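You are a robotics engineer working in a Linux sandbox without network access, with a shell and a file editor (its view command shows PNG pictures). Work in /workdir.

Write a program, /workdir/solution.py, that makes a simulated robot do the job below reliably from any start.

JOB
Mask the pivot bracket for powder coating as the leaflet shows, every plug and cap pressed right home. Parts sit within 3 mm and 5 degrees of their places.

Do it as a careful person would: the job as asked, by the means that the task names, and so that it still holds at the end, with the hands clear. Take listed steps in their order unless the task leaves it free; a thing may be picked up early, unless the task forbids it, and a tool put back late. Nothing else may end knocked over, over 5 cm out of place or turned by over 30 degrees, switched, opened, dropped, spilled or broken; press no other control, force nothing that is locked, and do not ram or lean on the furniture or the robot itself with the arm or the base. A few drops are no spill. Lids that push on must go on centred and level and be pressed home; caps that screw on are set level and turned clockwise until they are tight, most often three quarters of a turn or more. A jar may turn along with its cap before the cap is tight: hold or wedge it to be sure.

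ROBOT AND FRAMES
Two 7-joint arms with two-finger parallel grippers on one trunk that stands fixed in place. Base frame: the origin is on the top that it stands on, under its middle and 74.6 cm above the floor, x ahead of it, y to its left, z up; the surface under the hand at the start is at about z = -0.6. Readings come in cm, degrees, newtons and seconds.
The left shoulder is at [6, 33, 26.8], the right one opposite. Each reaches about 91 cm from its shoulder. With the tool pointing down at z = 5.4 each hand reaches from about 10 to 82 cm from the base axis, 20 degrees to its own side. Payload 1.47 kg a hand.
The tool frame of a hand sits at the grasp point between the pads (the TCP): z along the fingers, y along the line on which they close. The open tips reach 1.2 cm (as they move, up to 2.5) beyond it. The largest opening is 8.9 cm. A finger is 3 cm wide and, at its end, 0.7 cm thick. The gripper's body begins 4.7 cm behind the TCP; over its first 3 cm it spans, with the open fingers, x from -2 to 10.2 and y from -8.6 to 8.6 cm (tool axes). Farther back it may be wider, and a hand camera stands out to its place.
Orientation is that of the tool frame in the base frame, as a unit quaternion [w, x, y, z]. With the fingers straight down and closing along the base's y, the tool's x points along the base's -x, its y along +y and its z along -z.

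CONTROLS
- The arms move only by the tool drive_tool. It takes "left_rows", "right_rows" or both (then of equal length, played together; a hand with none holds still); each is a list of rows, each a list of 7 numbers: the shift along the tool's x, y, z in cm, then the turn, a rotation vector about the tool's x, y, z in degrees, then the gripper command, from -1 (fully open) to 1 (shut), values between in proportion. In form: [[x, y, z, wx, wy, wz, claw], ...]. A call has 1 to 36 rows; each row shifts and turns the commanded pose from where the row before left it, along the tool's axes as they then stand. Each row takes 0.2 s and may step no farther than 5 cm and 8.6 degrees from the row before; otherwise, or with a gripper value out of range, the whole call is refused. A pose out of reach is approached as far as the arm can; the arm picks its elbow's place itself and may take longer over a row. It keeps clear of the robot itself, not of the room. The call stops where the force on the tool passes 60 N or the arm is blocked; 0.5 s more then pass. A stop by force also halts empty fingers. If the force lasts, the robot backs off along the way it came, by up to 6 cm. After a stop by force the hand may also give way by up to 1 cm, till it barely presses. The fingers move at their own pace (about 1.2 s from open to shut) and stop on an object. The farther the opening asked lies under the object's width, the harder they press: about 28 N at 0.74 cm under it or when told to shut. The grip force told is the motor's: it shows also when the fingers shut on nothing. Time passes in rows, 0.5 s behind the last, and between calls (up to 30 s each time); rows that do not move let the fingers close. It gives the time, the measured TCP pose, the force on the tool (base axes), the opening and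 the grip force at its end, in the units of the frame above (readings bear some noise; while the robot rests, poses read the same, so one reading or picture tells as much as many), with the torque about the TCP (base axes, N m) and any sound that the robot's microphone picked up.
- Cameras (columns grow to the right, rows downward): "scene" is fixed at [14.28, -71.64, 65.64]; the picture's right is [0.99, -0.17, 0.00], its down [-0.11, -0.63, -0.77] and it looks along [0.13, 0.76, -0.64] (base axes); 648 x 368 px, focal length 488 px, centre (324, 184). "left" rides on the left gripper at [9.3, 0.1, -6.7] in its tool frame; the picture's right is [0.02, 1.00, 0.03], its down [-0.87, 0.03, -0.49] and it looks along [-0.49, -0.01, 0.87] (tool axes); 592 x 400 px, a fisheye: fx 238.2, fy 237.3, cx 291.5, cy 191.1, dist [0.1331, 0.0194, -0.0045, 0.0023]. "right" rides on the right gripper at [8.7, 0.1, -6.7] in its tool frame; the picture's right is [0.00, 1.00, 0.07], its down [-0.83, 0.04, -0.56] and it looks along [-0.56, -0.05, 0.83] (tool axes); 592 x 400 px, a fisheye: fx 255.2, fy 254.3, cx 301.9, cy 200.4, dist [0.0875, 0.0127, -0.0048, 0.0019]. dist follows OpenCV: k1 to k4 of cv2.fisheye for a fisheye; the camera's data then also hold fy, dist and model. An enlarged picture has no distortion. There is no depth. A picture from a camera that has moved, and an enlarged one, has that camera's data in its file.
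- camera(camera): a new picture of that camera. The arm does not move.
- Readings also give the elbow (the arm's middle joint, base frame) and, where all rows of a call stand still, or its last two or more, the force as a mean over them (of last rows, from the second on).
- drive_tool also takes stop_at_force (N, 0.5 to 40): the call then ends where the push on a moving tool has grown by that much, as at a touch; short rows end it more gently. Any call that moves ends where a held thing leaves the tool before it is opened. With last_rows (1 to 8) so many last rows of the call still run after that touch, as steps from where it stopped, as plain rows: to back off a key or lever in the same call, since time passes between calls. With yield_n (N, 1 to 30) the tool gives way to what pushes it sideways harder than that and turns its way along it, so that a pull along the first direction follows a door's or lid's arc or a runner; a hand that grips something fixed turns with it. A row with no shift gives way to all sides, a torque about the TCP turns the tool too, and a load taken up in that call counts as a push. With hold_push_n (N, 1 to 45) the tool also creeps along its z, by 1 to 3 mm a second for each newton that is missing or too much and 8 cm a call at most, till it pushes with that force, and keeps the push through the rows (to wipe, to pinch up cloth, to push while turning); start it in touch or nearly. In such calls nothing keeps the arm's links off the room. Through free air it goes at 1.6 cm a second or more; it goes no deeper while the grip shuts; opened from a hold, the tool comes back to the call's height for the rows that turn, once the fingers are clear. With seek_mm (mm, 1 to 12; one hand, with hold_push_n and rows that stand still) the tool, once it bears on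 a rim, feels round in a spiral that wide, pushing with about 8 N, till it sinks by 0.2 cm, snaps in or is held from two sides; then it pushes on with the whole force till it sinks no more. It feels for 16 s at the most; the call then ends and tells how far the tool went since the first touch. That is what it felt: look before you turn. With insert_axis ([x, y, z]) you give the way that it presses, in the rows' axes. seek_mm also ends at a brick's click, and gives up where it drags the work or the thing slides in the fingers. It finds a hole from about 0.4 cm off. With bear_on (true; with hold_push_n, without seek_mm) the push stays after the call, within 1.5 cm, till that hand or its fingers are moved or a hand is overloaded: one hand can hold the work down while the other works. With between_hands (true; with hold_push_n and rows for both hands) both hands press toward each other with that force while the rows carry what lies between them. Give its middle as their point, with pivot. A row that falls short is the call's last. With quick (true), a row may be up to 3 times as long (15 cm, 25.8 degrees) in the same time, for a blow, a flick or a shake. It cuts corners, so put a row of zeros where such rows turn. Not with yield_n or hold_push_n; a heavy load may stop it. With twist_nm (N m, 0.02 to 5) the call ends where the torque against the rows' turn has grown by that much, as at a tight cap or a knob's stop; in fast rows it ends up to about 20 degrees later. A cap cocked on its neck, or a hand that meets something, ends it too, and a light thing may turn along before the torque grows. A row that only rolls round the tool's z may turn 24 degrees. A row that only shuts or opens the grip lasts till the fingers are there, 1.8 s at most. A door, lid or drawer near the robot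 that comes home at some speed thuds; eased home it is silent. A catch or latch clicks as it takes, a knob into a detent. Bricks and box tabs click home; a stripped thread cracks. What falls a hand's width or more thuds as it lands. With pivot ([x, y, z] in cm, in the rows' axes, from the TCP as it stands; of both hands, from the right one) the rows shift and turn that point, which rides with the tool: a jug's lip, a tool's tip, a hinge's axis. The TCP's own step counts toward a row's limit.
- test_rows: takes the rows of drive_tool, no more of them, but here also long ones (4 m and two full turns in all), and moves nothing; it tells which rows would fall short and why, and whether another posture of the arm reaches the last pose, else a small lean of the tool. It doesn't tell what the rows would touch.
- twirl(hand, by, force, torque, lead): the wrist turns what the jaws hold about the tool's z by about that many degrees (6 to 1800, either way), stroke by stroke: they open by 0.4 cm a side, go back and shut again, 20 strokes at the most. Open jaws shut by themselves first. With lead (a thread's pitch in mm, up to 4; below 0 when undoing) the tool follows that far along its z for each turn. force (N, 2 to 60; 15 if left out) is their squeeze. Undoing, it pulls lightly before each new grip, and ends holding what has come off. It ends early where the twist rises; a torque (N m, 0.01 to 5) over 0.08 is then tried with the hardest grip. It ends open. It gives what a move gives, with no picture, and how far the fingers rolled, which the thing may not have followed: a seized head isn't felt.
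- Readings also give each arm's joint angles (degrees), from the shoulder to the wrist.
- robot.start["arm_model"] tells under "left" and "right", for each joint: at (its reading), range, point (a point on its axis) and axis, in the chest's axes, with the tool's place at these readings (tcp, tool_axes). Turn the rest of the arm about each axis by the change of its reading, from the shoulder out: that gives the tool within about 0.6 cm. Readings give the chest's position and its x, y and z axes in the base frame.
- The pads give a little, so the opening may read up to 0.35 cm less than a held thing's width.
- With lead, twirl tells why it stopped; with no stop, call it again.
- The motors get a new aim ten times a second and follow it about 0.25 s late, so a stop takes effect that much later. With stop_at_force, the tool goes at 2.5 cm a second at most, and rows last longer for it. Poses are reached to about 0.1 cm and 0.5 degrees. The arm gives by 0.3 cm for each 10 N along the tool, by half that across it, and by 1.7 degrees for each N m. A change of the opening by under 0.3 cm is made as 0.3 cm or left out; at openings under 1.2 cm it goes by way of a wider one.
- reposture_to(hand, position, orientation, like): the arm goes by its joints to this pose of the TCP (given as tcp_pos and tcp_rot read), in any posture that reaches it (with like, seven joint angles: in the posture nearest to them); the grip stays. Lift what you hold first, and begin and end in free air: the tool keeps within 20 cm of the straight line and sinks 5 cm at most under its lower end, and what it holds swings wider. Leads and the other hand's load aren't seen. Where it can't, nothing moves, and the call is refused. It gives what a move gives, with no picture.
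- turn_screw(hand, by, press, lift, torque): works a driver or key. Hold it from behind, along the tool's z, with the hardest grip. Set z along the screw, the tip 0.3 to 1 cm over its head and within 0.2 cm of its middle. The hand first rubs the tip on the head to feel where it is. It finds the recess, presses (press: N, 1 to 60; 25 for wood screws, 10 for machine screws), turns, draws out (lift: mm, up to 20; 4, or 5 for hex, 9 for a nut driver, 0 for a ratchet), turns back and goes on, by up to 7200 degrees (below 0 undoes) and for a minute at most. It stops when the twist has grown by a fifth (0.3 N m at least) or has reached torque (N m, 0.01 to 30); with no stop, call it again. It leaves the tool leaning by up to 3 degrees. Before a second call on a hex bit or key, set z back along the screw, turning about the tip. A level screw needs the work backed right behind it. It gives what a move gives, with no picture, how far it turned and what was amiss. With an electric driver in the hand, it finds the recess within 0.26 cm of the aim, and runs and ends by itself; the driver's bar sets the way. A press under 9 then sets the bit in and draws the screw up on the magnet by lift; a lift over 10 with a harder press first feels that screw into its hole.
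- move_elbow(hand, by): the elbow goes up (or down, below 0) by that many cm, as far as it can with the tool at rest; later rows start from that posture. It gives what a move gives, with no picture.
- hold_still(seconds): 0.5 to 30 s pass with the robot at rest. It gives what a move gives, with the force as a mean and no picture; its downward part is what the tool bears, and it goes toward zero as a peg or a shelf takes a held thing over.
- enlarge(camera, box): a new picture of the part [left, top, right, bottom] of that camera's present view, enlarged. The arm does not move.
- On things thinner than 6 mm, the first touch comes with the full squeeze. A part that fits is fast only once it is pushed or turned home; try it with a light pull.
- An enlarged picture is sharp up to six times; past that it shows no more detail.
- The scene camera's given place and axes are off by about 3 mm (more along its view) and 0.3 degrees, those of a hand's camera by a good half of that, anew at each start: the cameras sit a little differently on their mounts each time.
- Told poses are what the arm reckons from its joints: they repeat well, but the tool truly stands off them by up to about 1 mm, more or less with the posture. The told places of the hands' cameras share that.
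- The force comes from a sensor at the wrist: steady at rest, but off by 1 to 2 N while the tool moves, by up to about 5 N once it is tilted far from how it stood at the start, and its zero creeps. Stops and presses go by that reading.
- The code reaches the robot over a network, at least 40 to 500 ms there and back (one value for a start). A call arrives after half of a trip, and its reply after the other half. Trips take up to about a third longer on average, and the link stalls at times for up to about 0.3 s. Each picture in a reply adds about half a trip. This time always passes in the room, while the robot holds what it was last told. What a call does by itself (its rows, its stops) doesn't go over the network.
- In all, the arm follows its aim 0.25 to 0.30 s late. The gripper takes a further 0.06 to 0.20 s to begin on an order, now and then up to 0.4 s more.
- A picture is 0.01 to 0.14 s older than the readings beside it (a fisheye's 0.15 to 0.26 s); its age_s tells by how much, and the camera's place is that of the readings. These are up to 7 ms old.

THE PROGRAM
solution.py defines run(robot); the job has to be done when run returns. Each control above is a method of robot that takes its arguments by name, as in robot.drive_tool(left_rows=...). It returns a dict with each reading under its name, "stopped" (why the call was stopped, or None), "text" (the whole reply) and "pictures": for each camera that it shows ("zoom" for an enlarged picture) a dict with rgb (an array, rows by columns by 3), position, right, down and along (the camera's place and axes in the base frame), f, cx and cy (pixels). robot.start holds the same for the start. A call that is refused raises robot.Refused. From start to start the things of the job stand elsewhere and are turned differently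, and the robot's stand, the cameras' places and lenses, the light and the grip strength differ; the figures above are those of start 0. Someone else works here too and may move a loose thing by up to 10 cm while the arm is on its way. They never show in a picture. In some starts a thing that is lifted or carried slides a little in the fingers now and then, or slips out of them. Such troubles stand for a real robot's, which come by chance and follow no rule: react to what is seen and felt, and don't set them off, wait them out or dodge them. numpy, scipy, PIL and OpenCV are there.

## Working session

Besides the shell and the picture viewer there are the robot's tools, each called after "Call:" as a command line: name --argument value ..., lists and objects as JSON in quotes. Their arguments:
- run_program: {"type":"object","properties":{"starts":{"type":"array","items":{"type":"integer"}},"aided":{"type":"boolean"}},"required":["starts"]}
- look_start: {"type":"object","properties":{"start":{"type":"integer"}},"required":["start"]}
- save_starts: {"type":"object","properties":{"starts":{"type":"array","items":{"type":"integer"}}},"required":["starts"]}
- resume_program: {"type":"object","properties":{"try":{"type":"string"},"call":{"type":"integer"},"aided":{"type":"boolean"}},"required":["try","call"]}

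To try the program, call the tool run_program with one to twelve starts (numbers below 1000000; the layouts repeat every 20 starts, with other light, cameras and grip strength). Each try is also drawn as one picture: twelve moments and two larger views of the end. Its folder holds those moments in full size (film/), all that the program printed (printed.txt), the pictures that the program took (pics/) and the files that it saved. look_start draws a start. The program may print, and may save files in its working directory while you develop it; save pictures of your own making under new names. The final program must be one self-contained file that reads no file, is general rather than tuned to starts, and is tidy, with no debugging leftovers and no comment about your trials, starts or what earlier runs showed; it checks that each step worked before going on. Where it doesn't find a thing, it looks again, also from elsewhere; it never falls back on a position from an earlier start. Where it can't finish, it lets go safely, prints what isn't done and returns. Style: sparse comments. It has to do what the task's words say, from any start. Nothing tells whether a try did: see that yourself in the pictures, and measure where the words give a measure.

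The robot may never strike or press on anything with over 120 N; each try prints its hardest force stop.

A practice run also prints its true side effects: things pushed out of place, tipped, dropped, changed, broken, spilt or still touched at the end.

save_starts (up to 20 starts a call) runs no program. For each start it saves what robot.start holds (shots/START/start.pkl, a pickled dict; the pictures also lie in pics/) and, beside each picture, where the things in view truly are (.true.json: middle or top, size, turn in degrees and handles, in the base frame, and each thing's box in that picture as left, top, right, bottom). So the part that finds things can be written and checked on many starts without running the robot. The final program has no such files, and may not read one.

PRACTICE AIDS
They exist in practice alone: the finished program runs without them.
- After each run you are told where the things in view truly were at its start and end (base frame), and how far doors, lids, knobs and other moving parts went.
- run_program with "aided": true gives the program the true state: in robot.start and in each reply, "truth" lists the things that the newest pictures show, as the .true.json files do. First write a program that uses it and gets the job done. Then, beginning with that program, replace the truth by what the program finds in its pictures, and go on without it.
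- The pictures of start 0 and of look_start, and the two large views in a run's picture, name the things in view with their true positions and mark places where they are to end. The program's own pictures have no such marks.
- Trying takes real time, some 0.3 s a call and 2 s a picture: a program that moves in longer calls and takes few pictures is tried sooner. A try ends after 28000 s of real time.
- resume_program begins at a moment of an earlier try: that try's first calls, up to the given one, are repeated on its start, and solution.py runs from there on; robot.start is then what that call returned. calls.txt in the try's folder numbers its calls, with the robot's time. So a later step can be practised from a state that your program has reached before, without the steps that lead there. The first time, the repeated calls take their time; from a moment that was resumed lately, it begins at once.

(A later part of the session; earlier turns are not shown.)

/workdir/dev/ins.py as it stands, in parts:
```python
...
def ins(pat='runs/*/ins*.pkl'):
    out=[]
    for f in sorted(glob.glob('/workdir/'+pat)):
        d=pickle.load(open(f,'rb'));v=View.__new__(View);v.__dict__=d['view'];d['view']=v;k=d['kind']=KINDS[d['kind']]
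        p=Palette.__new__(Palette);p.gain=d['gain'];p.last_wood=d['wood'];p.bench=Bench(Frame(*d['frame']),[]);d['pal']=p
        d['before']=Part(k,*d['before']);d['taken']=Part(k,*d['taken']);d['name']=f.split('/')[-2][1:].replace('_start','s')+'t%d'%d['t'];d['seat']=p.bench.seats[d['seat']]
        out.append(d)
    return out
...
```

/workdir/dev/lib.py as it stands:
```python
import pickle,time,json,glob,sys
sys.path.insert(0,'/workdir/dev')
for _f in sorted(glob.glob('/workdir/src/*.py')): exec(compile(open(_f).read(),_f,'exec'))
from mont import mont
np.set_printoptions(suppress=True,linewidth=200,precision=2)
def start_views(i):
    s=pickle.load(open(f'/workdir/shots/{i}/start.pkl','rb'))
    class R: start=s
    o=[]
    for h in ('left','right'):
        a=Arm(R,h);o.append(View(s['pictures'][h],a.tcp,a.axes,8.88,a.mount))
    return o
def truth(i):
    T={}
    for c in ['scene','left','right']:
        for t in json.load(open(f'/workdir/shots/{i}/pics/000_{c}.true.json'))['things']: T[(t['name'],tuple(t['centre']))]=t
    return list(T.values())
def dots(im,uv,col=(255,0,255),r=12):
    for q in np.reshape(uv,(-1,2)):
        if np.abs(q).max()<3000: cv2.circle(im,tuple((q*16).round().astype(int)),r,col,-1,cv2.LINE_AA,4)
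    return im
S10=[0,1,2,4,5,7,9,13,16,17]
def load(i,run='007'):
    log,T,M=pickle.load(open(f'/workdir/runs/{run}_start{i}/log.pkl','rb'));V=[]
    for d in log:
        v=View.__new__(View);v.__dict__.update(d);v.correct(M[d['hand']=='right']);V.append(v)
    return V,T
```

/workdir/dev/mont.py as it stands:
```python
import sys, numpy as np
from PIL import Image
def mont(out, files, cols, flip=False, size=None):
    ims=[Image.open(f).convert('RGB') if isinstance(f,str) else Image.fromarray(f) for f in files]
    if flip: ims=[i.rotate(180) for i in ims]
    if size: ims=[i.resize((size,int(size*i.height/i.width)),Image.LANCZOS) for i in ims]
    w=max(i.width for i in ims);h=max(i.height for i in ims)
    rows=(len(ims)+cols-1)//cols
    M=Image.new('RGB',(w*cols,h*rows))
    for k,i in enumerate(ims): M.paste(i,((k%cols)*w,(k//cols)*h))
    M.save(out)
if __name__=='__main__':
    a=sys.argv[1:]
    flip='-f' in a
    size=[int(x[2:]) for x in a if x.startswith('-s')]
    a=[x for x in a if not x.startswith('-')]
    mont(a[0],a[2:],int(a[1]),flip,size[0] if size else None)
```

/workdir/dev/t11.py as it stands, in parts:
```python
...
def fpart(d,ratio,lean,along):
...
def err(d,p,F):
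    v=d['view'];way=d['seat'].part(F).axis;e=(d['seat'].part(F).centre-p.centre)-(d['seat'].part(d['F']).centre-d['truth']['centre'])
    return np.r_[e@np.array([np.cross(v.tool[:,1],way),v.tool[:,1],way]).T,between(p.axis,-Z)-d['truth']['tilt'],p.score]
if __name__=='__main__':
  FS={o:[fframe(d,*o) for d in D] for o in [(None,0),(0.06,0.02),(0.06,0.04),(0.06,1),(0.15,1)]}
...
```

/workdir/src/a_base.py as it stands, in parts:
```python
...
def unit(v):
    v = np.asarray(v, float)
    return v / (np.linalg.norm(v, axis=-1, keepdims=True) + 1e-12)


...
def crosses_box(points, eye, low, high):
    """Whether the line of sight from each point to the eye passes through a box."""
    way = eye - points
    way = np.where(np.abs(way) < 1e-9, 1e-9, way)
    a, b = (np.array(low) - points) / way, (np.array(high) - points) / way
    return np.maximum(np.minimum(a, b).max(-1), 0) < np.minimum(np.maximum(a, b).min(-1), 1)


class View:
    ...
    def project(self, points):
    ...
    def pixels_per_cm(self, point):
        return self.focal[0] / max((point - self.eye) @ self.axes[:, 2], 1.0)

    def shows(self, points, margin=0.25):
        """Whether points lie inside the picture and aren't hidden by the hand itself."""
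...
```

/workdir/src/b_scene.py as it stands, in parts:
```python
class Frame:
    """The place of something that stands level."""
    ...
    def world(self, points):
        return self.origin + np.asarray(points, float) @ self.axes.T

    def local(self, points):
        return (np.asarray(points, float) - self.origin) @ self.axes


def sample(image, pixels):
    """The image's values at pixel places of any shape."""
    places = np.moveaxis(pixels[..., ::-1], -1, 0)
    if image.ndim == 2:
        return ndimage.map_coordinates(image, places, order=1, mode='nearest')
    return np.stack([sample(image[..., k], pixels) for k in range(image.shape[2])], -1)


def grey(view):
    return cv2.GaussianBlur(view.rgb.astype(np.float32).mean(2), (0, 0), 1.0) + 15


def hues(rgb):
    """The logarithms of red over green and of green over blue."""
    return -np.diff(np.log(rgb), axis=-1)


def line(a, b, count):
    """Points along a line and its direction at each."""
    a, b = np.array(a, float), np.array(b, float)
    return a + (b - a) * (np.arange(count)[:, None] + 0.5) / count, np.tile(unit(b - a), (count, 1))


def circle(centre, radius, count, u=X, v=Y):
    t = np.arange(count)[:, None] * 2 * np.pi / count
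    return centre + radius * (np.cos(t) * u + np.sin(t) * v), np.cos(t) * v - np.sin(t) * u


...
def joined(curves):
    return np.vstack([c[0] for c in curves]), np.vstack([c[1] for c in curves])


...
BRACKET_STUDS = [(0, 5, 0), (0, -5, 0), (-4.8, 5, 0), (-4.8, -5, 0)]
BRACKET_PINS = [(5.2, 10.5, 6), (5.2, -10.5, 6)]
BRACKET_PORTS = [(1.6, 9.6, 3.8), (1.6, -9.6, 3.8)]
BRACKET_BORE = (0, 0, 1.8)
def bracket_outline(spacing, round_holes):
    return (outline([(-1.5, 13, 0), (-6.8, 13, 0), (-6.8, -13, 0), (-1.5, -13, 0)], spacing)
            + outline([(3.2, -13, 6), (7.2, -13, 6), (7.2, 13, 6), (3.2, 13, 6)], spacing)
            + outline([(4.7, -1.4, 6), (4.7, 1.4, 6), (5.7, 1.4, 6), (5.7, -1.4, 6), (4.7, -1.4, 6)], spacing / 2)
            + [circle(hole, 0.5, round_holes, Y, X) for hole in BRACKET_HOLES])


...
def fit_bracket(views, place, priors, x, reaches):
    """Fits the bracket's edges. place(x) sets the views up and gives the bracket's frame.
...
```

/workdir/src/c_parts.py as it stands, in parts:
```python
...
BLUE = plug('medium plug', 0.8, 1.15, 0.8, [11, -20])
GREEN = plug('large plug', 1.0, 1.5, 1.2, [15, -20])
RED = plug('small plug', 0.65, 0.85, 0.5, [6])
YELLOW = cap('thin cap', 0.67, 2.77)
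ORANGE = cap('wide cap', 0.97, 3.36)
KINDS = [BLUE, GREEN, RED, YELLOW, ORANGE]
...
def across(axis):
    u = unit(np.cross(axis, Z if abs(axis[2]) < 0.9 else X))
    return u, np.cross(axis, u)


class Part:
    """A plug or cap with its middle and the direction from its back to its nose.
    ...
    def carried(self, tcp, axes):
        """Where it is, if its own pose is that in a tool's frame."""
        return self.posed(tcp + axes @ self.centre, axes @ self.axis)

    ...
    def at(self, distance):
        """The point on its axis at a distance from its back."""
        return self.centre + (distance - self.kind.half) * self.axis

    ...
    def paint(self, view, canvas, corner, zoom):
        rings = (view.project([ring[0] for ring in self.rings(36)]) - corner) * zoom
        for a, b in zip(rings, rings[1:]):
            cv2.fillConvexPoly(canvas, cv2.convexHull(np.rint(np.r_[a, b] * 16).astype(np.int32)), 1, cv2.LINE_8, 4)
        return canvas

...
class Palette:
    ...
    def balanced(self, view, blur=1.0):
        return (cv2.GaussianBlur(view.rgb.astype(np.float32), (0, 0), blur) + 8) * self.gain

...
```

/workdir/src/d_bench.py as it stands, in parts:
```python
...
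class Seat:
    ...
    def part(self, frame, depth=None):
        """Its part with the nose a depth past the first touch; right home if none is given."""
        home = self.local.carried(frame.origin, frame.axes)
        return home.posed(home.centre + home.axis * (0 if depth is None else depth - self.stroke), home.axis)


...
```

View /tmp/m.png

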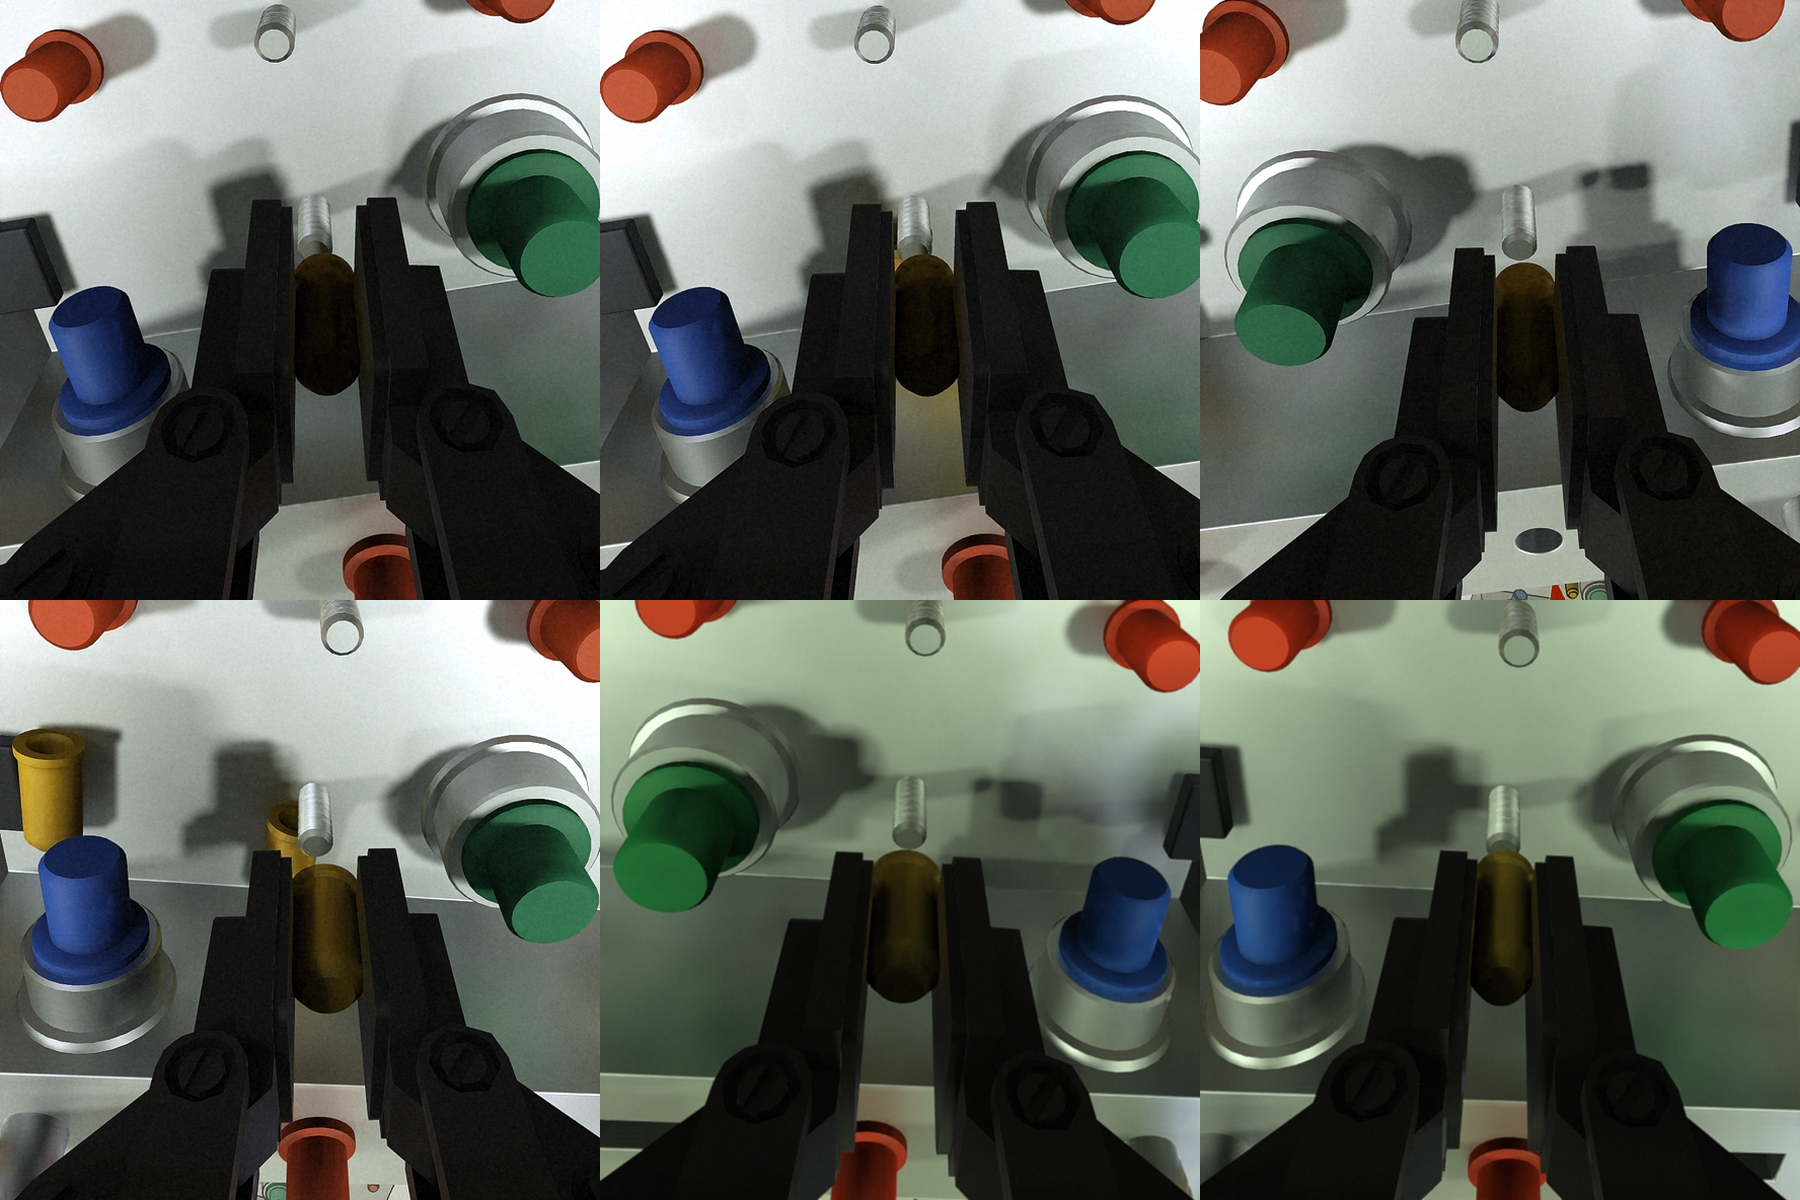

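```bash
cd /workdir && cat > dev/t15.py <<'E'
from ins import *
D=ins('runs/017*/ins*.pkl')
print(len(D))
def acc(feet,axis,R,H,step=0.02):
    rs=np.arange(0.1,R,step);zs=np.arange(-0.4,H,step);S=np.zeros((len(zs),len(rs)));N=S.copy()
    u,v=across(axis)
    for d in D:
        view=d['view'];F=d['G'];im=np.log(grey(view));g=np.hypot(*np.gradient(im));g=np.minimum(g,0.03)
        sat=np.abs(hues(d['pal'].balanced(view))).max(-1)>0.22
        sat=cv2.dilate(sat.astype(np.uint8),np.ones((7,7),np.uint8))
        for foot in feet:
            if not view.shows(F.world(foot+axis*H/2)[None]).all(): continue
            for t in np.arange(0,6.28,0.2):
                P=F.world(foot+zs[:,None,None]*axis+rs[None,:,None]*(np.cos(t)*u+np.sin(t)*v))
                uv=view.project(P);ok=view.shows(P[len(zs)//2,len(rs)//2][None])[0]&(sample(sat,uv)==0)&((uv>2)&(uv<np.array(im.shape[::-1])-3)).all(-1)
                S+=sample(g,uv)*ok;N+=ok
    A=S/np.maximum(N,1);A=(A-A.min())/(A.max()-A.min())
    pk=(A==ndimage.maximum_filter(A,5))&(A>0.45)
    print([(round(rs[j],2),round(zs[i],2),round(A[i,j],2)) for i,j in zip(*np.nonzero(pk))])
    return cv2.resize((A[::-1]*255).astype(np.uint8),None,fx=4,fy=4,interpolation=0)
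for d in D: d['G']=Frame(*d['frame'])
ims=[acc(BRACKET_STUDS,Z,0.9,2.6),acc(BRACKET_PINS,Z,1.3,3.3),acc([(0,0,0)],Z,2.6,2.3),acc(BRACKET_PORTS,X,2.0,2.0)]
mont('/tmp/m.png',[np.dstack([i]*3) for i in ims],4)
E
cd dev && python3 t15.py
```

```text
93
[(np.float64(0.12), np.float64(-0.04), np.float64(0.97)), (np.float64(0.14), np.float64(0.02), np.float64(0.97)), (np.float64(0.34), np.float64(0.02), np.float64(1.0)), (np.float64(0.1), np.float64(0.36), np.float64(0.98)), (np.float64(0.1), np.float64(0.44), np.float64(0.98)), (np.float64(0.36), np.float64(0.52), np.float64(0.97)), (np.float64(0.26), np.float64(0.54), np.float64(0.96)), (np.float64(0.1), np.float64(0.56), np.float64(0.97)), (np.float64(0.1), np.float64(0.68), np.float64(0.98)), (np.float64(0.34), np.float64(0.72), np.float64(0.97)), (np.float64(0.1), np.float64(0.82), np.float64(0.96)), (np.float64(0.34), np.float64(0.92), np.float64(0.98)), (np.float64(0.14), np.float64(0.94), np.float64(0.97)), (np.float64(0.14), np.float64(1.06), np.float64(0.97)), (np.float64(0.12), np.float64(1.16), np.float64(0.97)), (np.float64(0.38), np.float64(1.74), np.float64(0.85)), (np.float64(0.38), np.float64(2.06), np.float64(0.9)), (np.float64(0.32), np.float64(2.2), np.float64(0.84))]
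[(np.float64(0.1), np.float64(-0.4), np.float64(0.64)), (np.float64(0.22), np.float64(-0.4), np.float64(0.54)), (np.float64(0.28), np.float64(-0.4), np.float64(0.54)), (np.float64(0.52), np.float64(-0.4), np.float64(0.68)), (np.float64(0.22), np.float64(-0.34), np.float64(0.55)), (np.float64(0.22), np.float64(-0.22), np.float64(0.53)), (np.float64(0.1), np.float64(-0.02), np.float64(0.85)), (np.float64(0.7), np.float64(0.0), np.float64(0.94)), (np.float64(0.1), np.float64(0.08), np.float64(0.92)), (np.float64(0.32), np.float64(0.08), np.float64(0.79)), (np.float64(0.7), np.float64(0.08), np.float64(1.0)), (np.float64(0.56), np.float64(0.1), np.float64(0.93)), (np.float64(0.2), np.float64(0.22), np.float64(0.76)), (np.float64(0.26), np.float64(0.22), np.float64(0.76)), (np.float64(0.58), np.float64(0.22), np.float64(0.85)), (np.float64(0.1), np.float64(0.28), np.float64(0.86)), (np.float64(0.72), np.float64(0.3), np.float64(0.9)), (np.float64(0.56), np.float64(0.44), np.float64(0.86)), (np.float64(0.56), np.float64(0.52), np.float64(0.86)), (np.float64(0.24), np.float64(0.54), np.float64(0.8)), (np.float64(0.56), np.float64(0.66), np.float64(0.85)), (np.float64(0.62), np.float64(0.66), np.float64(0.85)), (np.float64(0.7), np.float64(0.68), np.float64(0.88)), (np.float64(0.18), np.float64(0.7), np.float64(0.8)), (np.float64(0.3), np.float64(0.72), np.float64(0.8)), (np.float64(0.12), np.float64(0.74), np.float64(0.8)), (np.float64(0.1), np.float64(0.86), np.float64(0.75)), (np.float64(0.62), np.float64(0.86), np.float64(0.82)), (np.float64(0.7), np.float64(0.86), np.float64(0.86)), (np.float64(0.5), np.float64(0.88), np.float64(0.8)), (np.float64(0.34), np.float64(0.98), np.float64(0.76)), (np.float64(0.5), np.float64(0.98), np.float64(0.79)), (np.float64(0.18), np.float64(1.0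), np.float64(0.71)), (np.float64(0.56), np.float64(1.0), np.float64(0.81)), (np.float64(0.7), np.float64(1.02), np.float64(0.83)), (np.float64(0.4), np.float64(1.04), np.float64(0.76)), (np.float64(0.1), np.float64(1.1), np.float64(0.7)), (np.float64(0.52), np.float64(1.26), np.float64(0.81)), (np.float64(0.62), np.float64(1.26), np.float64(0.82)), (np.float64(0.1), np.float64(1.3), np.float64(0.58)), (np.float64(0.16), np.float64(1.3), np.float64(0.59)), (np.float64(0.32), np.float64(1.3), np.float64(0.66)), (np.float64(0.62), np.float64(1.36), np.float64(0.82)), (np.float64(0.68), np.float64(1.36), np.float64(0.82)), (np.float64(0.1), np.float64(1.46), np.float64(0.5)), (np.float64(0.58), np.float64(1.48), np.float64(0.84)), (np.float64(0.62), np.float64(1.62), np.float64(0.82)), (np.float64(0.68), np.float64(1.64), np.float64(0.83)), (np.float64(0.1), np.float64(1.86), np.float64(0.67)), (np.float64(0.24), np.float64(1.86), np.float64(0.62)), (np.float64(0.44), np.float64(1.86), np.float64(0.76)), (np.float64(0.7), np.float64(1.86), np.float64(0.87)), (np.float64(0.5), np.float64(1.94), np.float64(0.77)), (np.float64(0.7), np.float64(1.98), np.float64(0.87)), (np.float64(0.1), np.float64(2.04), np.float64(0.72)), (np.float64(0.24), np.float64(2.1), np.float64(0.63)), (np.float64(0.1), np.float64(2.26), np.float64(0.65)), (np.float64(0.26), np.float64(2.3), np.float64(0.66)), (np.float64(0.72), np.float64(2.36), np.float64(0.95)), (np.float64(0.1), np.float64(2.42), np.float64(0.59)), (np.float64(0.72), np.float64(2.44), np.float64(0.96)), (np.float64(0.36), np.float64(2.46), np.float64(0.71)), (np.float64(1.04), np.float64(2.48), np.float64(0.49)), (np.float64(1.28), np.float64(2.48), np.float64(0.48)), (np.float64(0.24), np.float64(2.5), np.float64(0.69)), (np.float64(0.1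), np.float64(2.6), np.float64(0.64)), (np.float64(1.28), np.float64(2.62), np.float64(0.46)), (np.float64(0.7), np.float64(2.68), np.float64(0.96)), (np.float64(0.34), np.float64(2.74), np.float64(0.64)), (np.float64(0.1), np.float64(2.78), np.float64(0.66)), (np.float64(0.6), np.float64(2.78), np.float64(1.0)), (np.float64(0.18), np.float64(2.88), np.float64(0.65)), (np.float64(0.46), np.float64(2.92), np.float64(0.71)), (np.float64(0.22), np.float64(2.94), np.float64(0.63)), (np.float64(0.32), np.float64(2.94), np.float64(0.64)), (np.float64(0.1), np.float64(2.98), np.float64(0.59)), (np.float64(0.26), np.float64(3.1), np.float64(0.46)), (np.float64(0.84), np.float64(3.18), np.float64(0.48)), (np.float64(0.86), np.float64(3.28), np.float64(0.46))]
[(np.float64(0.54), np.float64(-0.32), np.float64(0.58)), (np.float64(1.94), np.float64(-0.24), np.float64(0.71)), (np.float64(0.64), np.float64(-0.2), np.float64(0.59)), (np.float64(0.54), np.float64(-0.14), np.float64(0.57)), (np.float64(0.72), np.float64(-0.1), np.float64(0.57)), (np.float64(0.94), np.float64(-0.08), np.float64(0.52)), (np.float64(0.5), np.float64(-0.06), np.float64(0.58)), (np.float64(0.1), np.float64(-0.02), np.float64(0.75)), (np.float64(1.44), np.float64(0.02), np.float64(0.45)), (np.float64(2.2), np.float64(0.02), np.float64(0.83)), (np.float64(0.84), np.float64(0.08), np.float64(0.56)), (np.float64(1.5), np.float64(0.08), np.float64(0.45)), (np.float64(0.66), np.float64(0.12), np.float64(0.54)), (np.float64(1.36), np.float64(0.12), np.float64(0.46)), (np.float64(0.88), np.float64(0.14), np.float64(0.56)), (np.float64(1.08), np.float64(0.16), np.float64(0.55)), (np.float64(0.24), np.float64(0.22), np.float64(0.74)), (np.float64(1.36), np.float64(0.22), np.float64(0.46)), (np.float64(0.66), np.float64(0.26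), np.float64(0.53)), (np.float64(2.12), np.float64(0.26), np.float64(0.86)), (np.float64(1.38), np.float64(0.28), np.float64(0.46)), (np.float64(1.9), np.float64(0.32), np.float64(0.83)), (np.float64(0.96), np.float64(0.34), np.float64(0.59)), (np.float64(1.0), np.float64(0.4), np.float64(0.58)), (np.float64(0.4), np.float64(0.44), np.float64(0.71)), (np.float64(0.14), np.float64(0.52), np.float64(0.64)), (np.float64(1.14), np.float64(0.64), np.float64(0.58)), (np.float64(1.16), np.float64(0.7), np.float64(0.58)), (np.float64(0.1), np.float64(0.72), np.float64(0.73)), (np.float64(0.76), np.float64(0.72), np.float64(0.62)), (np.float64(2.38), np.float64(0.78), np.float64(0.62)), (np.float64(0.7), np.float64(0.8), np.float64(0.61)), (np.float64(0.8), np.float64(0.8), np.float64(0.62)), (np.float64(0.9), np.float64(0.8), np.float64(0.62)), (np.float64(0.56), np.float64(0.86), np.float64(0.59)), (np.float64(0.76), np.float64(0.88), np.float64(0.62)), (np.float64(0.86), np.float64(0.96), np.float64(0.6)), (np.float64(2.26), np.float64(1.0), np.float64(0.6)), (np.float64(0.44), np.float64(1.02), np.float64(0.52)), (np.float64(2.02), np.float64(1.04), np.float64(0.54)), (np.float64(0.56), np.float64(1.06), np.float64(0.53)), (np.float64(1.2), np.float64(1.06), np.float64(0.65)), (np.float64(0.8), np.float64(1.08), np.float64(0.63)), (np.float64(0.24), np.float64(1.16), np.float64(0.5)), (np.float64(0.62), np.float64(1.16), np.float64(0.52)), (np.float64(0.88), np.float64(1.16), np.float64(0.64)), (np.float64(1.12), np.float64(1.2), np.float64(0.65)), (np.float64(1.38), np.float64(1.26), np.float64(0.66)), (np.float64(2.58), np.float64(1.26), np.float64(0.49)), (np.float64(1.2), np.float64(1.3), np.float64(0.63)), (np.float64(1.26), np.float64(1.34), np.float64(0.63)), (np.float64(2.42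), np.float64(1.4), np.float64(0.49)), (np.float64(0.38), np.float64(1.46), np.float64(0.7)), (np.float64(1.26), np.float64(1.46), np.float64(0.63)), (np.float64(0.64), np.float64(1.48), np.float64(0.67)), (np.float64(0.46), np.float64(1.5), np.float64(0.71)), (np.float64(2.58), np.float64(1.5), np.float64(0.47)), (np.float64(1.52), np.float64(1.54), np.float64(0.58)), (np.float64(2.5), np.float64(1.54), np.float64(0.47)), (np.float64(1.58), np.float64(1.62), np.float64(0.58)), (np.float64(1.1), np.float64(1.64), np.float64(0.95)), (np.float64(2.54), np.float64(1.64), np.float64(0.46)), (np.float64(0.78), np.float64(1.66), np.float64(0.6)), (np.float64(0.72), np.float64(1.76), np.float64(0.55)), (np.float64(1.18), np.float64(1.76), np.float64(1.0)), (np.float64(1.9), np.float64(1.76), np.float64(0.89)), (np.float64(2.56), np.float64(1.78), np.float64(0.46)), (np.float64(0.62), np.float64(1.8), np.float64(0.59)), (np.float64(0.1), np.float64(1.86), np.float64(0.65)), (np.float64(0.52), np.float64(1.86), np.float64(0.59)), (np.float64(1.82), np.float64(1.86), np.float64(0.9)), (np.float64(0.22), np.float64(1.88), np.float64(0.62)), (np.float64(0.86), np.float64(1.92), np.float64(0.6)), (np.float64(1.02), np.float64(1.92), np.float64(0.67)), (np.float64(0.16), np.float64(1.94), np.float64(0.59)), (np.float64(0.28), np.float64(1.98), np.float64(0.63)), (np.float64(0.62), np.float64(2.02), np.float64(0.57)), (np.float64(0.18), np.float64(2.04), np.float64(0.62)), (np.float64(0.1), np.float64(2.06), np.float64(0.79)), (np.float64(0.36), np.float64(2.1), np.float64(0.62)), (np.float64(0.14), np.float64(2.14), np.float64(0.81)), (np.float64(0.22), np.float64(2.14), np.float64(0.68)), (np.float64(0.4), np.float64(2.16), np.float64(0.63)), (np.float64(1.1), np.float64(2.16), np.float64(0.77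)), (np.float64(0.32), np.float64(2.18), np.float64(0.64)), (np.float64(0.86), np.float64(2.18), np.float64(0.64)), (np.float64(0.36), np.float64(2.24), np.float64(0.69)), (np.float64(0.22), np.float64(2.26), np.float64(0.63)), (np.float64(2.42), np.float64(2.26), np.float64(0.49)), (np.float64(0.48), np.float64(2.28), np.float64(0.61)), (np.float64(0.7), np.float64(2.28), np.float64(0.53)), (np.float64(2.5), np.float64(2.28), np.float64(0.48))]
[(np.float64(0.12), np.float64(-0.4), np.float64(0.46)), (np.float64(0.4), np.float64(-0.4), np.float64(0.54)), (np.float64(0.88), np.float64(-0.4), np.float64(0.52)), (np.float64(0.22), np.float64(-0.38), np.float64(0.47)), (np.float64(0.76), np.float64(-0.38), np.float64(0.5)), (np.float64(0.1), np.float64(-0.34), np.float64(0.47)), (np.float64(0.48), np.float64(-0.3), np.float64(0.52)), (np.float64(1.0), np.float64(-0.26), np.float64(0.7)), (np.float64(0.58), np.float64(-0.2), np.float64(0.57)), (np.float64(0.5), np.float64(-0.1), np.float64(0.47)), (np.float64(0.88), np.float64(-0.08), np.float64(0.64)), (np.float64(0.4), np.float64(0.04), np.float64(0.51)), (np.float64(0.8), np.float64(0.04), np.float64(0.79)), (np.float64(1.36), np.float64(0.06), np.float64(1.0)), (np.float64(0.34), np.float64(0.16), np.float64(0.53)), (np.float64(0.88), np.float64(0.16), np.float64(0.8)), (np.float64(0.7), np.float64(0.2), np.float64(0.73)), (np.float64(0.22), np.float64(0.24), np.float64(0.6)), (np.float64(0.1), np.float64(0.26), np.float64(0.56)), (np.float64(0.66), np.float64(0.28), np.float64(0.72)), (np.float64(1.68), np.float64(0.32), np.float64(0.51)), (np.float64(0.9), np.float64(0.4), np.float64(0.67)), (np.float64(0.98), np.float64(0.4), np.float64(0.67)), (np.float64(0.58), np.float64(0.44), np.float64(0.68)), (np.float64(1.74),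 np.float64(0.52), np.float64(0.54)), (np.float64(0.92), np.float64(0.56), np.float64(0.66)), (np.float64(0.6), np.float64(0.58), np.float64(0.65)), (np.float64(1.72), np.float64(0.66), np.float64(0.55)), (np.float64(0.84), np.float64(0.7), np.float64(0.65)), (np.float64(0.92), np.float64(0.7), np.float64(0.67)), (np.float64(1.42), np.float64(0.72), np.float64(0.72)), (np.float64(1.94), np.float64(0.78), np.float64(0.49)), (np.float64(0.86), np.float64(0.82), np.float64(0.67)), (np.float64(0.6), np.float64(0.84), np.float64(0.7)), (np.float64(1.42), np.float64(0.86), np.float64(0.72)), (np.float64(0.66), np.float64(0.94), np.float64(0.72)), (np.float64(0.78), np.float64(0.94), np.float64(0.67)), (np.float64(1.46), np.float64(0.98), np.float64(0.72)), (np.float64(0.94), np.float64(1.0), np.float64(0.62)), (np.float64(0.54), np.float64(1.12), np.float64(0.76)), (np.float64(0.26), np.float64(1.14), np.float64(0.58)), (np.float64(0.86), np.float64(1.16), np.float64(0.58)), (np.float64(0.1), np.float64(1.18), np.float64(0.62)), (np.float64(1.42), np.float64(1.32), np.float64(0.91)), (np.float64(1.64), np.float64(1.34), np.float64(0.92)), (np.float64(0.1), np.float64(1.38), np.float64(0.47)), (np.float64(1.02), np.float64(1.38), np.float64(0.62)), (np.float64(1.1), np.float64(1.38), np.float64(0.63)), (np.float64(1.14), np.float64(1.44), np.float64(0.63)), (np.float64(0.76), np.float64(1.5), np.float64(0.7)), (np.float64(0.14), np.float64(1.56), np.float64(0.81)), (np.float64(0.64), np.float64(1.56), np.float64(0.72)), (np.float64(0.32), np.float64(1.58), np.float64(0.76)), (np.float64(0.58), np.float64(1.58), np.float64(0.71)), (np.float64(0.26), np.float64(1.6), np.float64(0.77)), (np.float64(1.66), np.float64(1.62), np.float64(0.92)), (np.float64(1.42), np.float64(1.68), np.float64(0.84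)), (np.float64(1.14), np.float64(1.74), np.float64(0.74)), (np.float64(0.58), np.float64(1.76), np.float64(0.58)), (np.float64(0.84), np.float64(1.76), np.float64(0.62)), (np.float64(0.42), np.float64(1.94), np.float64(0.62)), (np.float64(0.12), np.float64(1.98), np.float64(0.68))]
```

View /tmp/m.png

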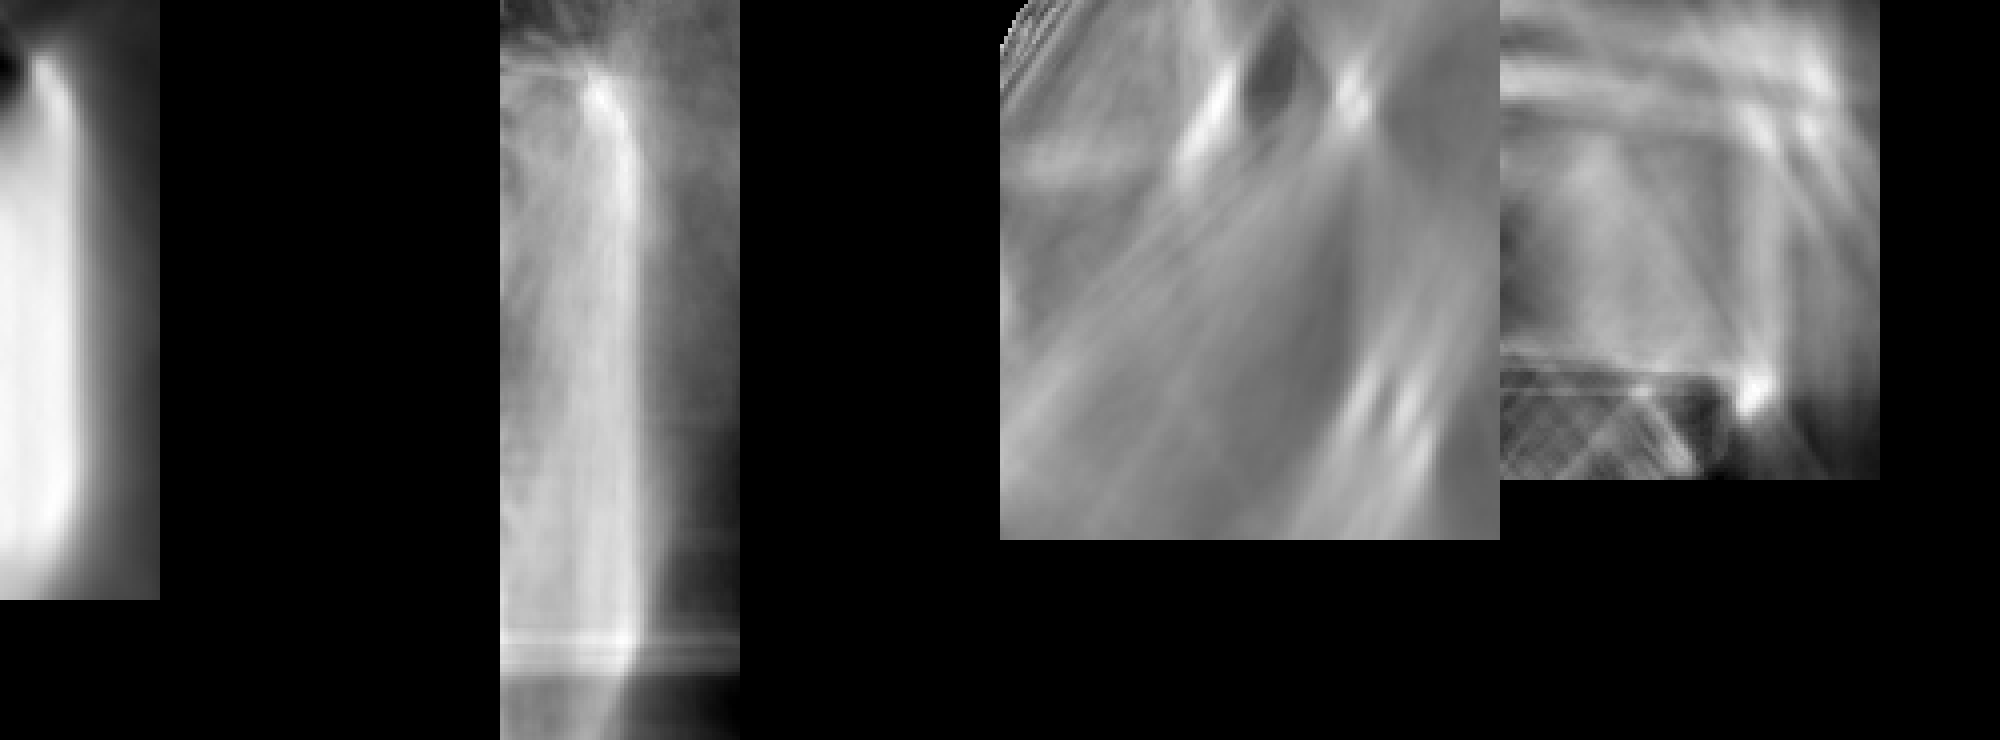

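```bash
cd /workdir && cat > dev/caps.py <<'E'
import sys,glob,re
pat=sys.argv[2] if len(sys.argv)>2 else 'thin'
for f in sorted(glob.glob('runs/%s/out.txt'%sys.argv[1])):
    on=False;o=''
    for l in open(f):
        l=re.sub(r' +',' ',l.strip()).replace('[ ','[').replace(' ]',']').replace('0.','.') if True else l
        if ' FIT ' in l:
            if o and 'P' in o: print(o)
            on=pat in l;o=''
        if not on: continue
        if ' picked' in l: o=f.split('/')[1][1:].replace('_start','s')+' t'+l.split()[0]+' '+re.search(r'w \S+ \S+',l)[0]
        if ' push ' in l: o+=' P'+re.search(r'push (.*) lat',l)[1]+' ('+l.split()[-1]+')'
        if ' seated' in l: o+=' S'+''.join(re.findall(r'(\S+)\] tilt( \d+)',l)[0]) if 'tilt' in l else ''
        if 'snap' in l:o+='*'
    if o and 'P' in o: print(o)
E
sed -i "s/.replace('0.','.') if True else l//" dev/caps.py; python3 dev/caps.py '017_*' | cut -c1-260
```

```text
17s0 t631 w 1.15 8.7 P5 1.11/4 0.97/9 (3N) P17 0.41/3 0.22/7 0.07/10 -0.04/11 (3N) S1.25 3* P50 1.48/3 1.27/7 1.18/11 1.09/15 0.70/13 0.51/18 (1N)
17s0 t701 w 1.15 8.9 P5 1.05/3 0.33/3 0.17/7 (4N) P17 -0.09/7 (2N) S1.14 3* P50 1.40/4 1.21/8 1.07/12 0.76/12 0.48/12 (3N)
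17s0 t763 w 1.12 8.4 P5 1.05/2 1.02/8 (3N) P17 0.96/12 0.28/5 -0.20/4 (2N) S1.02 3* P50 1.18/3 1.16/8 1.09/12 1.00/15 0.51/13 (2N)
17s0 t862 w 1.15 9.1 P5 1.13/3 0.41/4 0.07/4 -0.11/4 (4N) S0.99 2* P50 1.10/4 1.05/11 0.72/12 0.41/13 (1N)
17s1 t622 w 1.09 9.8 P5 1.08/2 0.37/3 0.04/3 -0.05/3 (1N) S1. 0* P50 1.12/5 1.10/12 0.75/10 0.47/12 (3N) P12 0.46/19 (5N)
17s1 t697 w 1.13 7.8 P5 1.06/5 0.24/3 -0.04/4 (1N) S1.1 2* P50 1.19/4 1.12/11 0.87/10 0.53/11 (1N) P12 0.48/17 (2N)
17s1 t757 w 1.13 8.2 P5 1.08/5 0.26/2 -0.05/3 (3N) S0.99 2* P50 1.06/6 0.72/6 0.49/10 (3N) P12 0.48/20 (7N)
17s1 t853 w 1.09 9.9 P5 1.05/4 0.26/3 -0.11/3 (0N) S0.96 1* P50 1.03/5 0.72/7 0.45/9 (2N) P12 0.45/16 (3N)
17s2 t521 w 1.12 7.3 P5 1.00/8 (3N) P17 0.42/2 0.34/9 0.25/13 -0.03/13 (1N) S1.65 9* P50 2.11/7 2.08/13 2.03/21 1.98/26 1.16/16 1.15/25 1.13/32 1.05/39 0.49/33 (7N)
17s2 t586 w 1.12 8.0 P5 0.43/6 (1N) P17 0.28/11 -0.23/5 (3N) S0.87 1* P50 1.31/11 1.20/16 1.14/23 1.05/29 0.59/20 (6N)
17s2 t641 w 1.12 7.5 P5 1.08/2 0.48/3 0.35/8 (2N) P17 0.23/12 -0.14/10 (2N) S1.65 10* P50 2.02/7 1.98/11 1.92/18 1.87/25 1.82/31 1.01/21 0.99/29 0.98/37 0.48/2 (1N) P12 0.46/8 0.45/17 (8N)
17s2 t736 w 1.12 6.9 P5 1.08/6 (2N) P17 0.93/12 -0.02/8 (3N) S1.61 3* P50 1.98/6 1.84/12 1.25/7 1.19/13 1.11/20 1.08/27 0.98/33 0.45/1 (1N) P12 0.45/11 0.45/17 (3N)
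17s3 t744 w 1.2 8.1 P5 0.38/3 0.08/5 -0.12/4 (1N) S1.02 0* P50 1.26/5 1.19/8 1.03/13 0.70/14 0.55/14 (2N)
17s3 t796 w 1.2 9.2 P5 1.05/4 0.33/4 -0.03/3 (2N) S1.12 3* P50 1.32/3 1.25/8 1.14/13 0.73/11 0.48/12 (2N)
17s3 t853 w 1.2 9.4 P5 1.02/5 (2N) P17 0.27/5 -0.02/5 (1N) S1.13 1* P50 1.40/4 1.30/8 1.18/12 1.09/18 0.65/16 0.49/20 (2N)
17s3 t952 w 1.2 8.8 P5 0.28/5 0.02/6 (1N) S1.15 1* P50 1.50/6 1.19/7 1.08/13 1.01/17 0.66/16 0.42/20 (1N)
17s5 t1102 w 1.15 9.4 P5 0.34/6 (2N) P17 -0.02/5 (0N) S1.11 1* P50 1.58/7 1.27/8 1.22/17 1.13/21 0.85/17 0.52/24 (3N)
17s5 t1161 w 1.15 9.0 P5 1.04/6 (3N) P17 1.03/12 0.83/15 0.15/7 -0.18/9 (2N) S1.17 4* P50 1.52/5 1.26/6 1.15/12 1.02/17 0.73/15 0.54/17 (5N)
17s5 t1228 w 1.15 8.7 P5 0.40/6 (3N) P17 0.26/12 -0.20/5 (3N) S0.88 0* P50 1.30/8 1.22/14 1.14/19 1.05/25 0.57/16 (4N)
17s5 t1319 w 1.15 9.7 P5 0.36/4 0.13/6 (1N) P17 -0.11/6 (1N) S1. 0* P50 1.43/7 1.25/11 1.13/14 1.03/20 0.58/16 (2N)
17s6 t696 w 1.17 8.5 P5 1.13/9 (3N) P17 1.12/14 1.12/20 (2N) P5 1.12/5 1.12/9 (0N) P17 1.11/18 (2N) P5 1.05/4 1.05/11 (3N) P17 1.04/19 (3N) P5 1.07/4 0.49/4 0.35/10 (3N) P17 0.28/14 -0.27/9 (3N) S0.84 1* P50 1.29/6 1.23/13 1.17/16 1.12/24 1.05/29 1.00/34 0.50/
17s6 t814 w 1.12 8.9 P5 1.07/5 (2N) P17 0.38/7 0.31/13 -0.17/5 (4N) S0.93 0* P50 1.35/6 1.28/11 1.19/16 1.14/22 1.08/27 1.04/31 0.51/25 (2N)
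17s6 t885 w 1.12 8.0 P5 1.06/9 (4N) P17 0.48/2 0.38/8 0.29/15 -0.30/8 (2N) S0.82 0* P50 1.26/10 1.25/12 1.21/18 1.14/23 1.09/28 1.06/31 0.47/25 (4N)
17s6 t999 w 1.17 8.8 P5 0.42/4 0.26/12 (2N) P17 -0.19/6 (1N) S0.89 1* P50 1.26/6 1.19/11 1.13/18 1.06/23 0.99/30 0.47/24 (6N)
```

```bash
cd /workdir && cat > dev/t16.py <<'E'
from t11 import *
import lib,t11
old_edges=bracket_edges
def mk(tops=True,corner=True,boss=True,feet=True):
  def edges(eye):
    curves = bracket_outline(0.5, 20) + [line((3.2, -13, z), (3.2, 13, z), 50) for z in (6,0)[:1+corner]]+[ circle(BRACKET_BORE, 1.2, 30)]
    curves += [circle(port, 0.8, 24, Y, Z) for port in BRACKET_PORTS]
    if boss: curves+=[circle((0,0,1.8),1.87,30)]
    for fs, axis, radius, length in ((BRACKET_STUDS, Z, 0.4, 2.2), (BRACKET_PINS, Z, 0.7, 2.8), (BRACKET_PORTS, X, 1.4, 1.5)):
        for foot in fs:
            side = radius * unit(np.cross(axis, foot - eye))
            curves += [line(foot + k * side + 0.2 * axis, foot + k * side + (length-0.4) * axis, 6) for k in (1, -1)]
            if axis is Z and tops: curves.append(circle(foot+length*Z,radius-0.1,16))
            if axis is Z and feet: curves.append([c[:9] for c in circle(foot,radius,16,unit(side),np.cross(Z,unit(side)))])
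    points, along = joined(curves)
    seen = ~crosses_box(points, eye, (3.25, -12.95, 0), (7.15, 12.95, 5.95))
    for y in (9.6,-9.6): seen&=~crosses_box(points,eye,(1.65,y-1.1,2.7),(3.2,y+1.1,4.9))|(points[:,2]>1)
    seen&=~crosses_box(points,eye,(-1.7,-1.7,0),(1.7,1.7,1.75))
    return points[seen], along[seen]
  return edges
def covered(d):
    v=d['view'];F=Frame(*d['frame']);cover=np.zeros(v.rgb.shape[:2],np.uint8);tint=np.abs(hues(d['pal'].balanced(v))).max(-1)
    for s in d['pal'].bench.seats:
        p=s.part(F);p=Part(p.kind,p.centre,p.axis,p.kind.is_plug)
        if (p.centre-v.eye)@v.axes[:,2]>4 and (KINDS.index(s.kind)<KINDS.index(d['kind']) or (s.kind is d['kind'] and s is not d['seat'] and sample(tint,v.project(p.at(0.3))[None])[0]>0.35)): p.paint(v,cover,0,1)
    d['before'].carried(v.tcp,v.tool).paint(v,cover,0,1)
    k=int(0.4*v.pixels_per_cm(d['seat'].part(F).centre))|1
    return cv2.dilate(cover,np.ones((k,k),np.uint8))
for d in D: d['cover']=covered(d);d['shows']=d['view'].shows
def ff(d,edges,cover,s,sw,reaches):
    v=d['view'];F=Frame(*d['frame']);way=d['seat'].part(F).axis;lib.bracket_edges=edges
    v.shows=(lambda p,m=0.25:d['shows'](p,m)&(sample(d['cover'],v.project(p))==0)) if cover else d['shows']
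    x,ag=fit_bracket([v],lambda x:Frame(F.origin+x,F.yaw),lambda x:np.r_[x/s,x@way/sw],np.zeros(3),reaches)
    G=Frame(F.origin+x,F.yaw);P=G.world(edges(G.local(v.eye))[0]);d['uv']=v.project(P[v.shows(P)])
    v.shows=d['shows']
    return G
if __name__=='__main__':
  PS=[fpart(d,1,2.5 if d['kind'].is_plug else 1,0.02) for d in D]
  def rep(name,*o):
    FS=[ff(d,*o) for d in D]
    E=np.array([err(d,p,F) for d,p,F in zip(D,PS,FS)]);print(name,o[1:],end=' ')
    for ks in ([BLUE],[GREEN,RED],[YELLOW],[ORANGE]):
        e=E[[d['kind'] in ks for d in D]][:,:3]*100;print('|',*['%+.0f~%.0f/%.0f'%(a.mean(),a.std(),np.abs(a).max()) for a in e.T],end=' ')
    print()
  R=(0.35,0.2,0.1,0.07);R2=(0.22,0.12,0.07,0.05)
  rep('none',old_edges,0,0.001,0.04,R)
  rep('old ',old_edges,0,0.06,0.04,R)
  rep('old ',old_edges,1,0.06,0.04,R)
  rep('all ',mk(),1,0.06,0.04,R)
  rep('all ',mk(),1,0.06,0.04,R2)
  rep('all ',mk(),1,0.06,0.01,R2)
  rep('all ',mk(),1,0.1,1,R2)
  rep('nobo',mk(boss=0),1,0.06,0.04,R2)
  rep('nofe',mk(boss=0,feet=0),1,0.06,0.04,R2)
  rep('all ',mk(),1,0.06,0.04,R2)
  mont('/tmp/m.png',[dots(d['view'].rgb.copy(),d['uv'],r=24) for d in D if d['kind'] is YELLOW][::7]+[dots(d['view'].rgb.copy(),d['uv'],r=24) for d in D if d['kind'] in (ORANGE,GREEN)][:2],3,size=640)
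E
cd dev && python3 t16.py
```

```text
none (0, 0.001, 0.04, (0.35, 0.2, 0.1, 0.07)) | +8~5/19 -1~6/12 +8~12/24 | +2~7/17 -3~5/21 +0~6/15 | -2~5/13 +1~6/12 -1~5/11 | -4~5/12 +2~6/10 -2~5/8 
old  (0, 0.06, 0.04, (0.35, 0.2, 0.1, 0.07)) | +3~4/12 -1~4/7 +5~9/18 | +3~5/13 -2~3/12 -1~5/12 | +3~9/23 +1~5/12 +1~6/12 | -5~3/12 +1~4/11 -1~4/6 
old  (1, 0.06, 0.04, (0.35, 0.2, 0.1, 0.07)) | +3~4/11 -1~4/8 +5~9/18 | +3~6/13 -2~3/12 -1~5/12 | -1~6/16 +1~5/10 -1~5/13 | -4~3/11 +1~4/11 -1~4/7 
all  (1, 0.06, 0.04, (0.35, 0.2, 0.1, 0.07)) | +4~5/13 -1~4/7 +6~8/17 | +3~6/14 -1~3/12 -2~6/13 | -2~5/12 +1~5/10 -2~5/10 | -4~3/10 +1~4/11 -1~4/8 
all  (1, 0.06, 0.04, (0.22, 0.12, 0.07, 0.05)) | +4~6/13 -1~4/7 +6~9/18 | +3~6/14 -1~3/12 -2~6/13 | -2~6/12 +1~5/10 -2~5/11 | -4~3/10 +1~4/11 -1~4/8 
all  (1, 0.06, 0.01, (0.22, 0.12, 0.07, 0.05)) | +8~9/21 +0~5/9 +8~11/23 | +1~5/13 -1~3/12 -0~6/13 | -4~7/19 +1~5/10 -1~5/11 | -4~3/10 +1~4/11 -2~5/8 
all  (1, 0.1, 1, (0.22, 0.12, 0.07, 0.05)) | +3~5/13 -2~4/7 +5~8/16 | +3~6/16 -1~3/12 -3~6/14 | -1~6/12 +1~5/10 -4~6/18 | -4~3/10 +1~4/11 -0~5/11 
nobo (1, 0.06, 0.04, (0.22, 0.12, 0.07, 0.05)) | +4~6/13 -1~4/7 +6~9/18 | +3~6/14 -1~3/12 -2~6/13 | -2~6/12 +1~5/10 -2~5/11 | -4~3/10 +1~4/11 -1~4/7 
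nofe (1, 0.06, 0.04, (0.22, 0.12, 0.07, 0.05)) | +5~6/14 -1~4/7 +5~9/18 | +3~6/14 -1~3/12 -2~6/13 | -2~6/12 +1~5/10 -2~5/11 | -4~3/10 +1~4/11 -1~4/7 
all  (1, 0.06, 0.04, (0.22, 0.12, 0.07, 0.05)) | +4~6/13 -1~4/7 +6~9/18 | +3~6/14 -1~3/12 -2~6/13 | -2~6/12 +1~5/10 -2~5/11 | -4~3/10 +1~4/11 -1~4/8 
```

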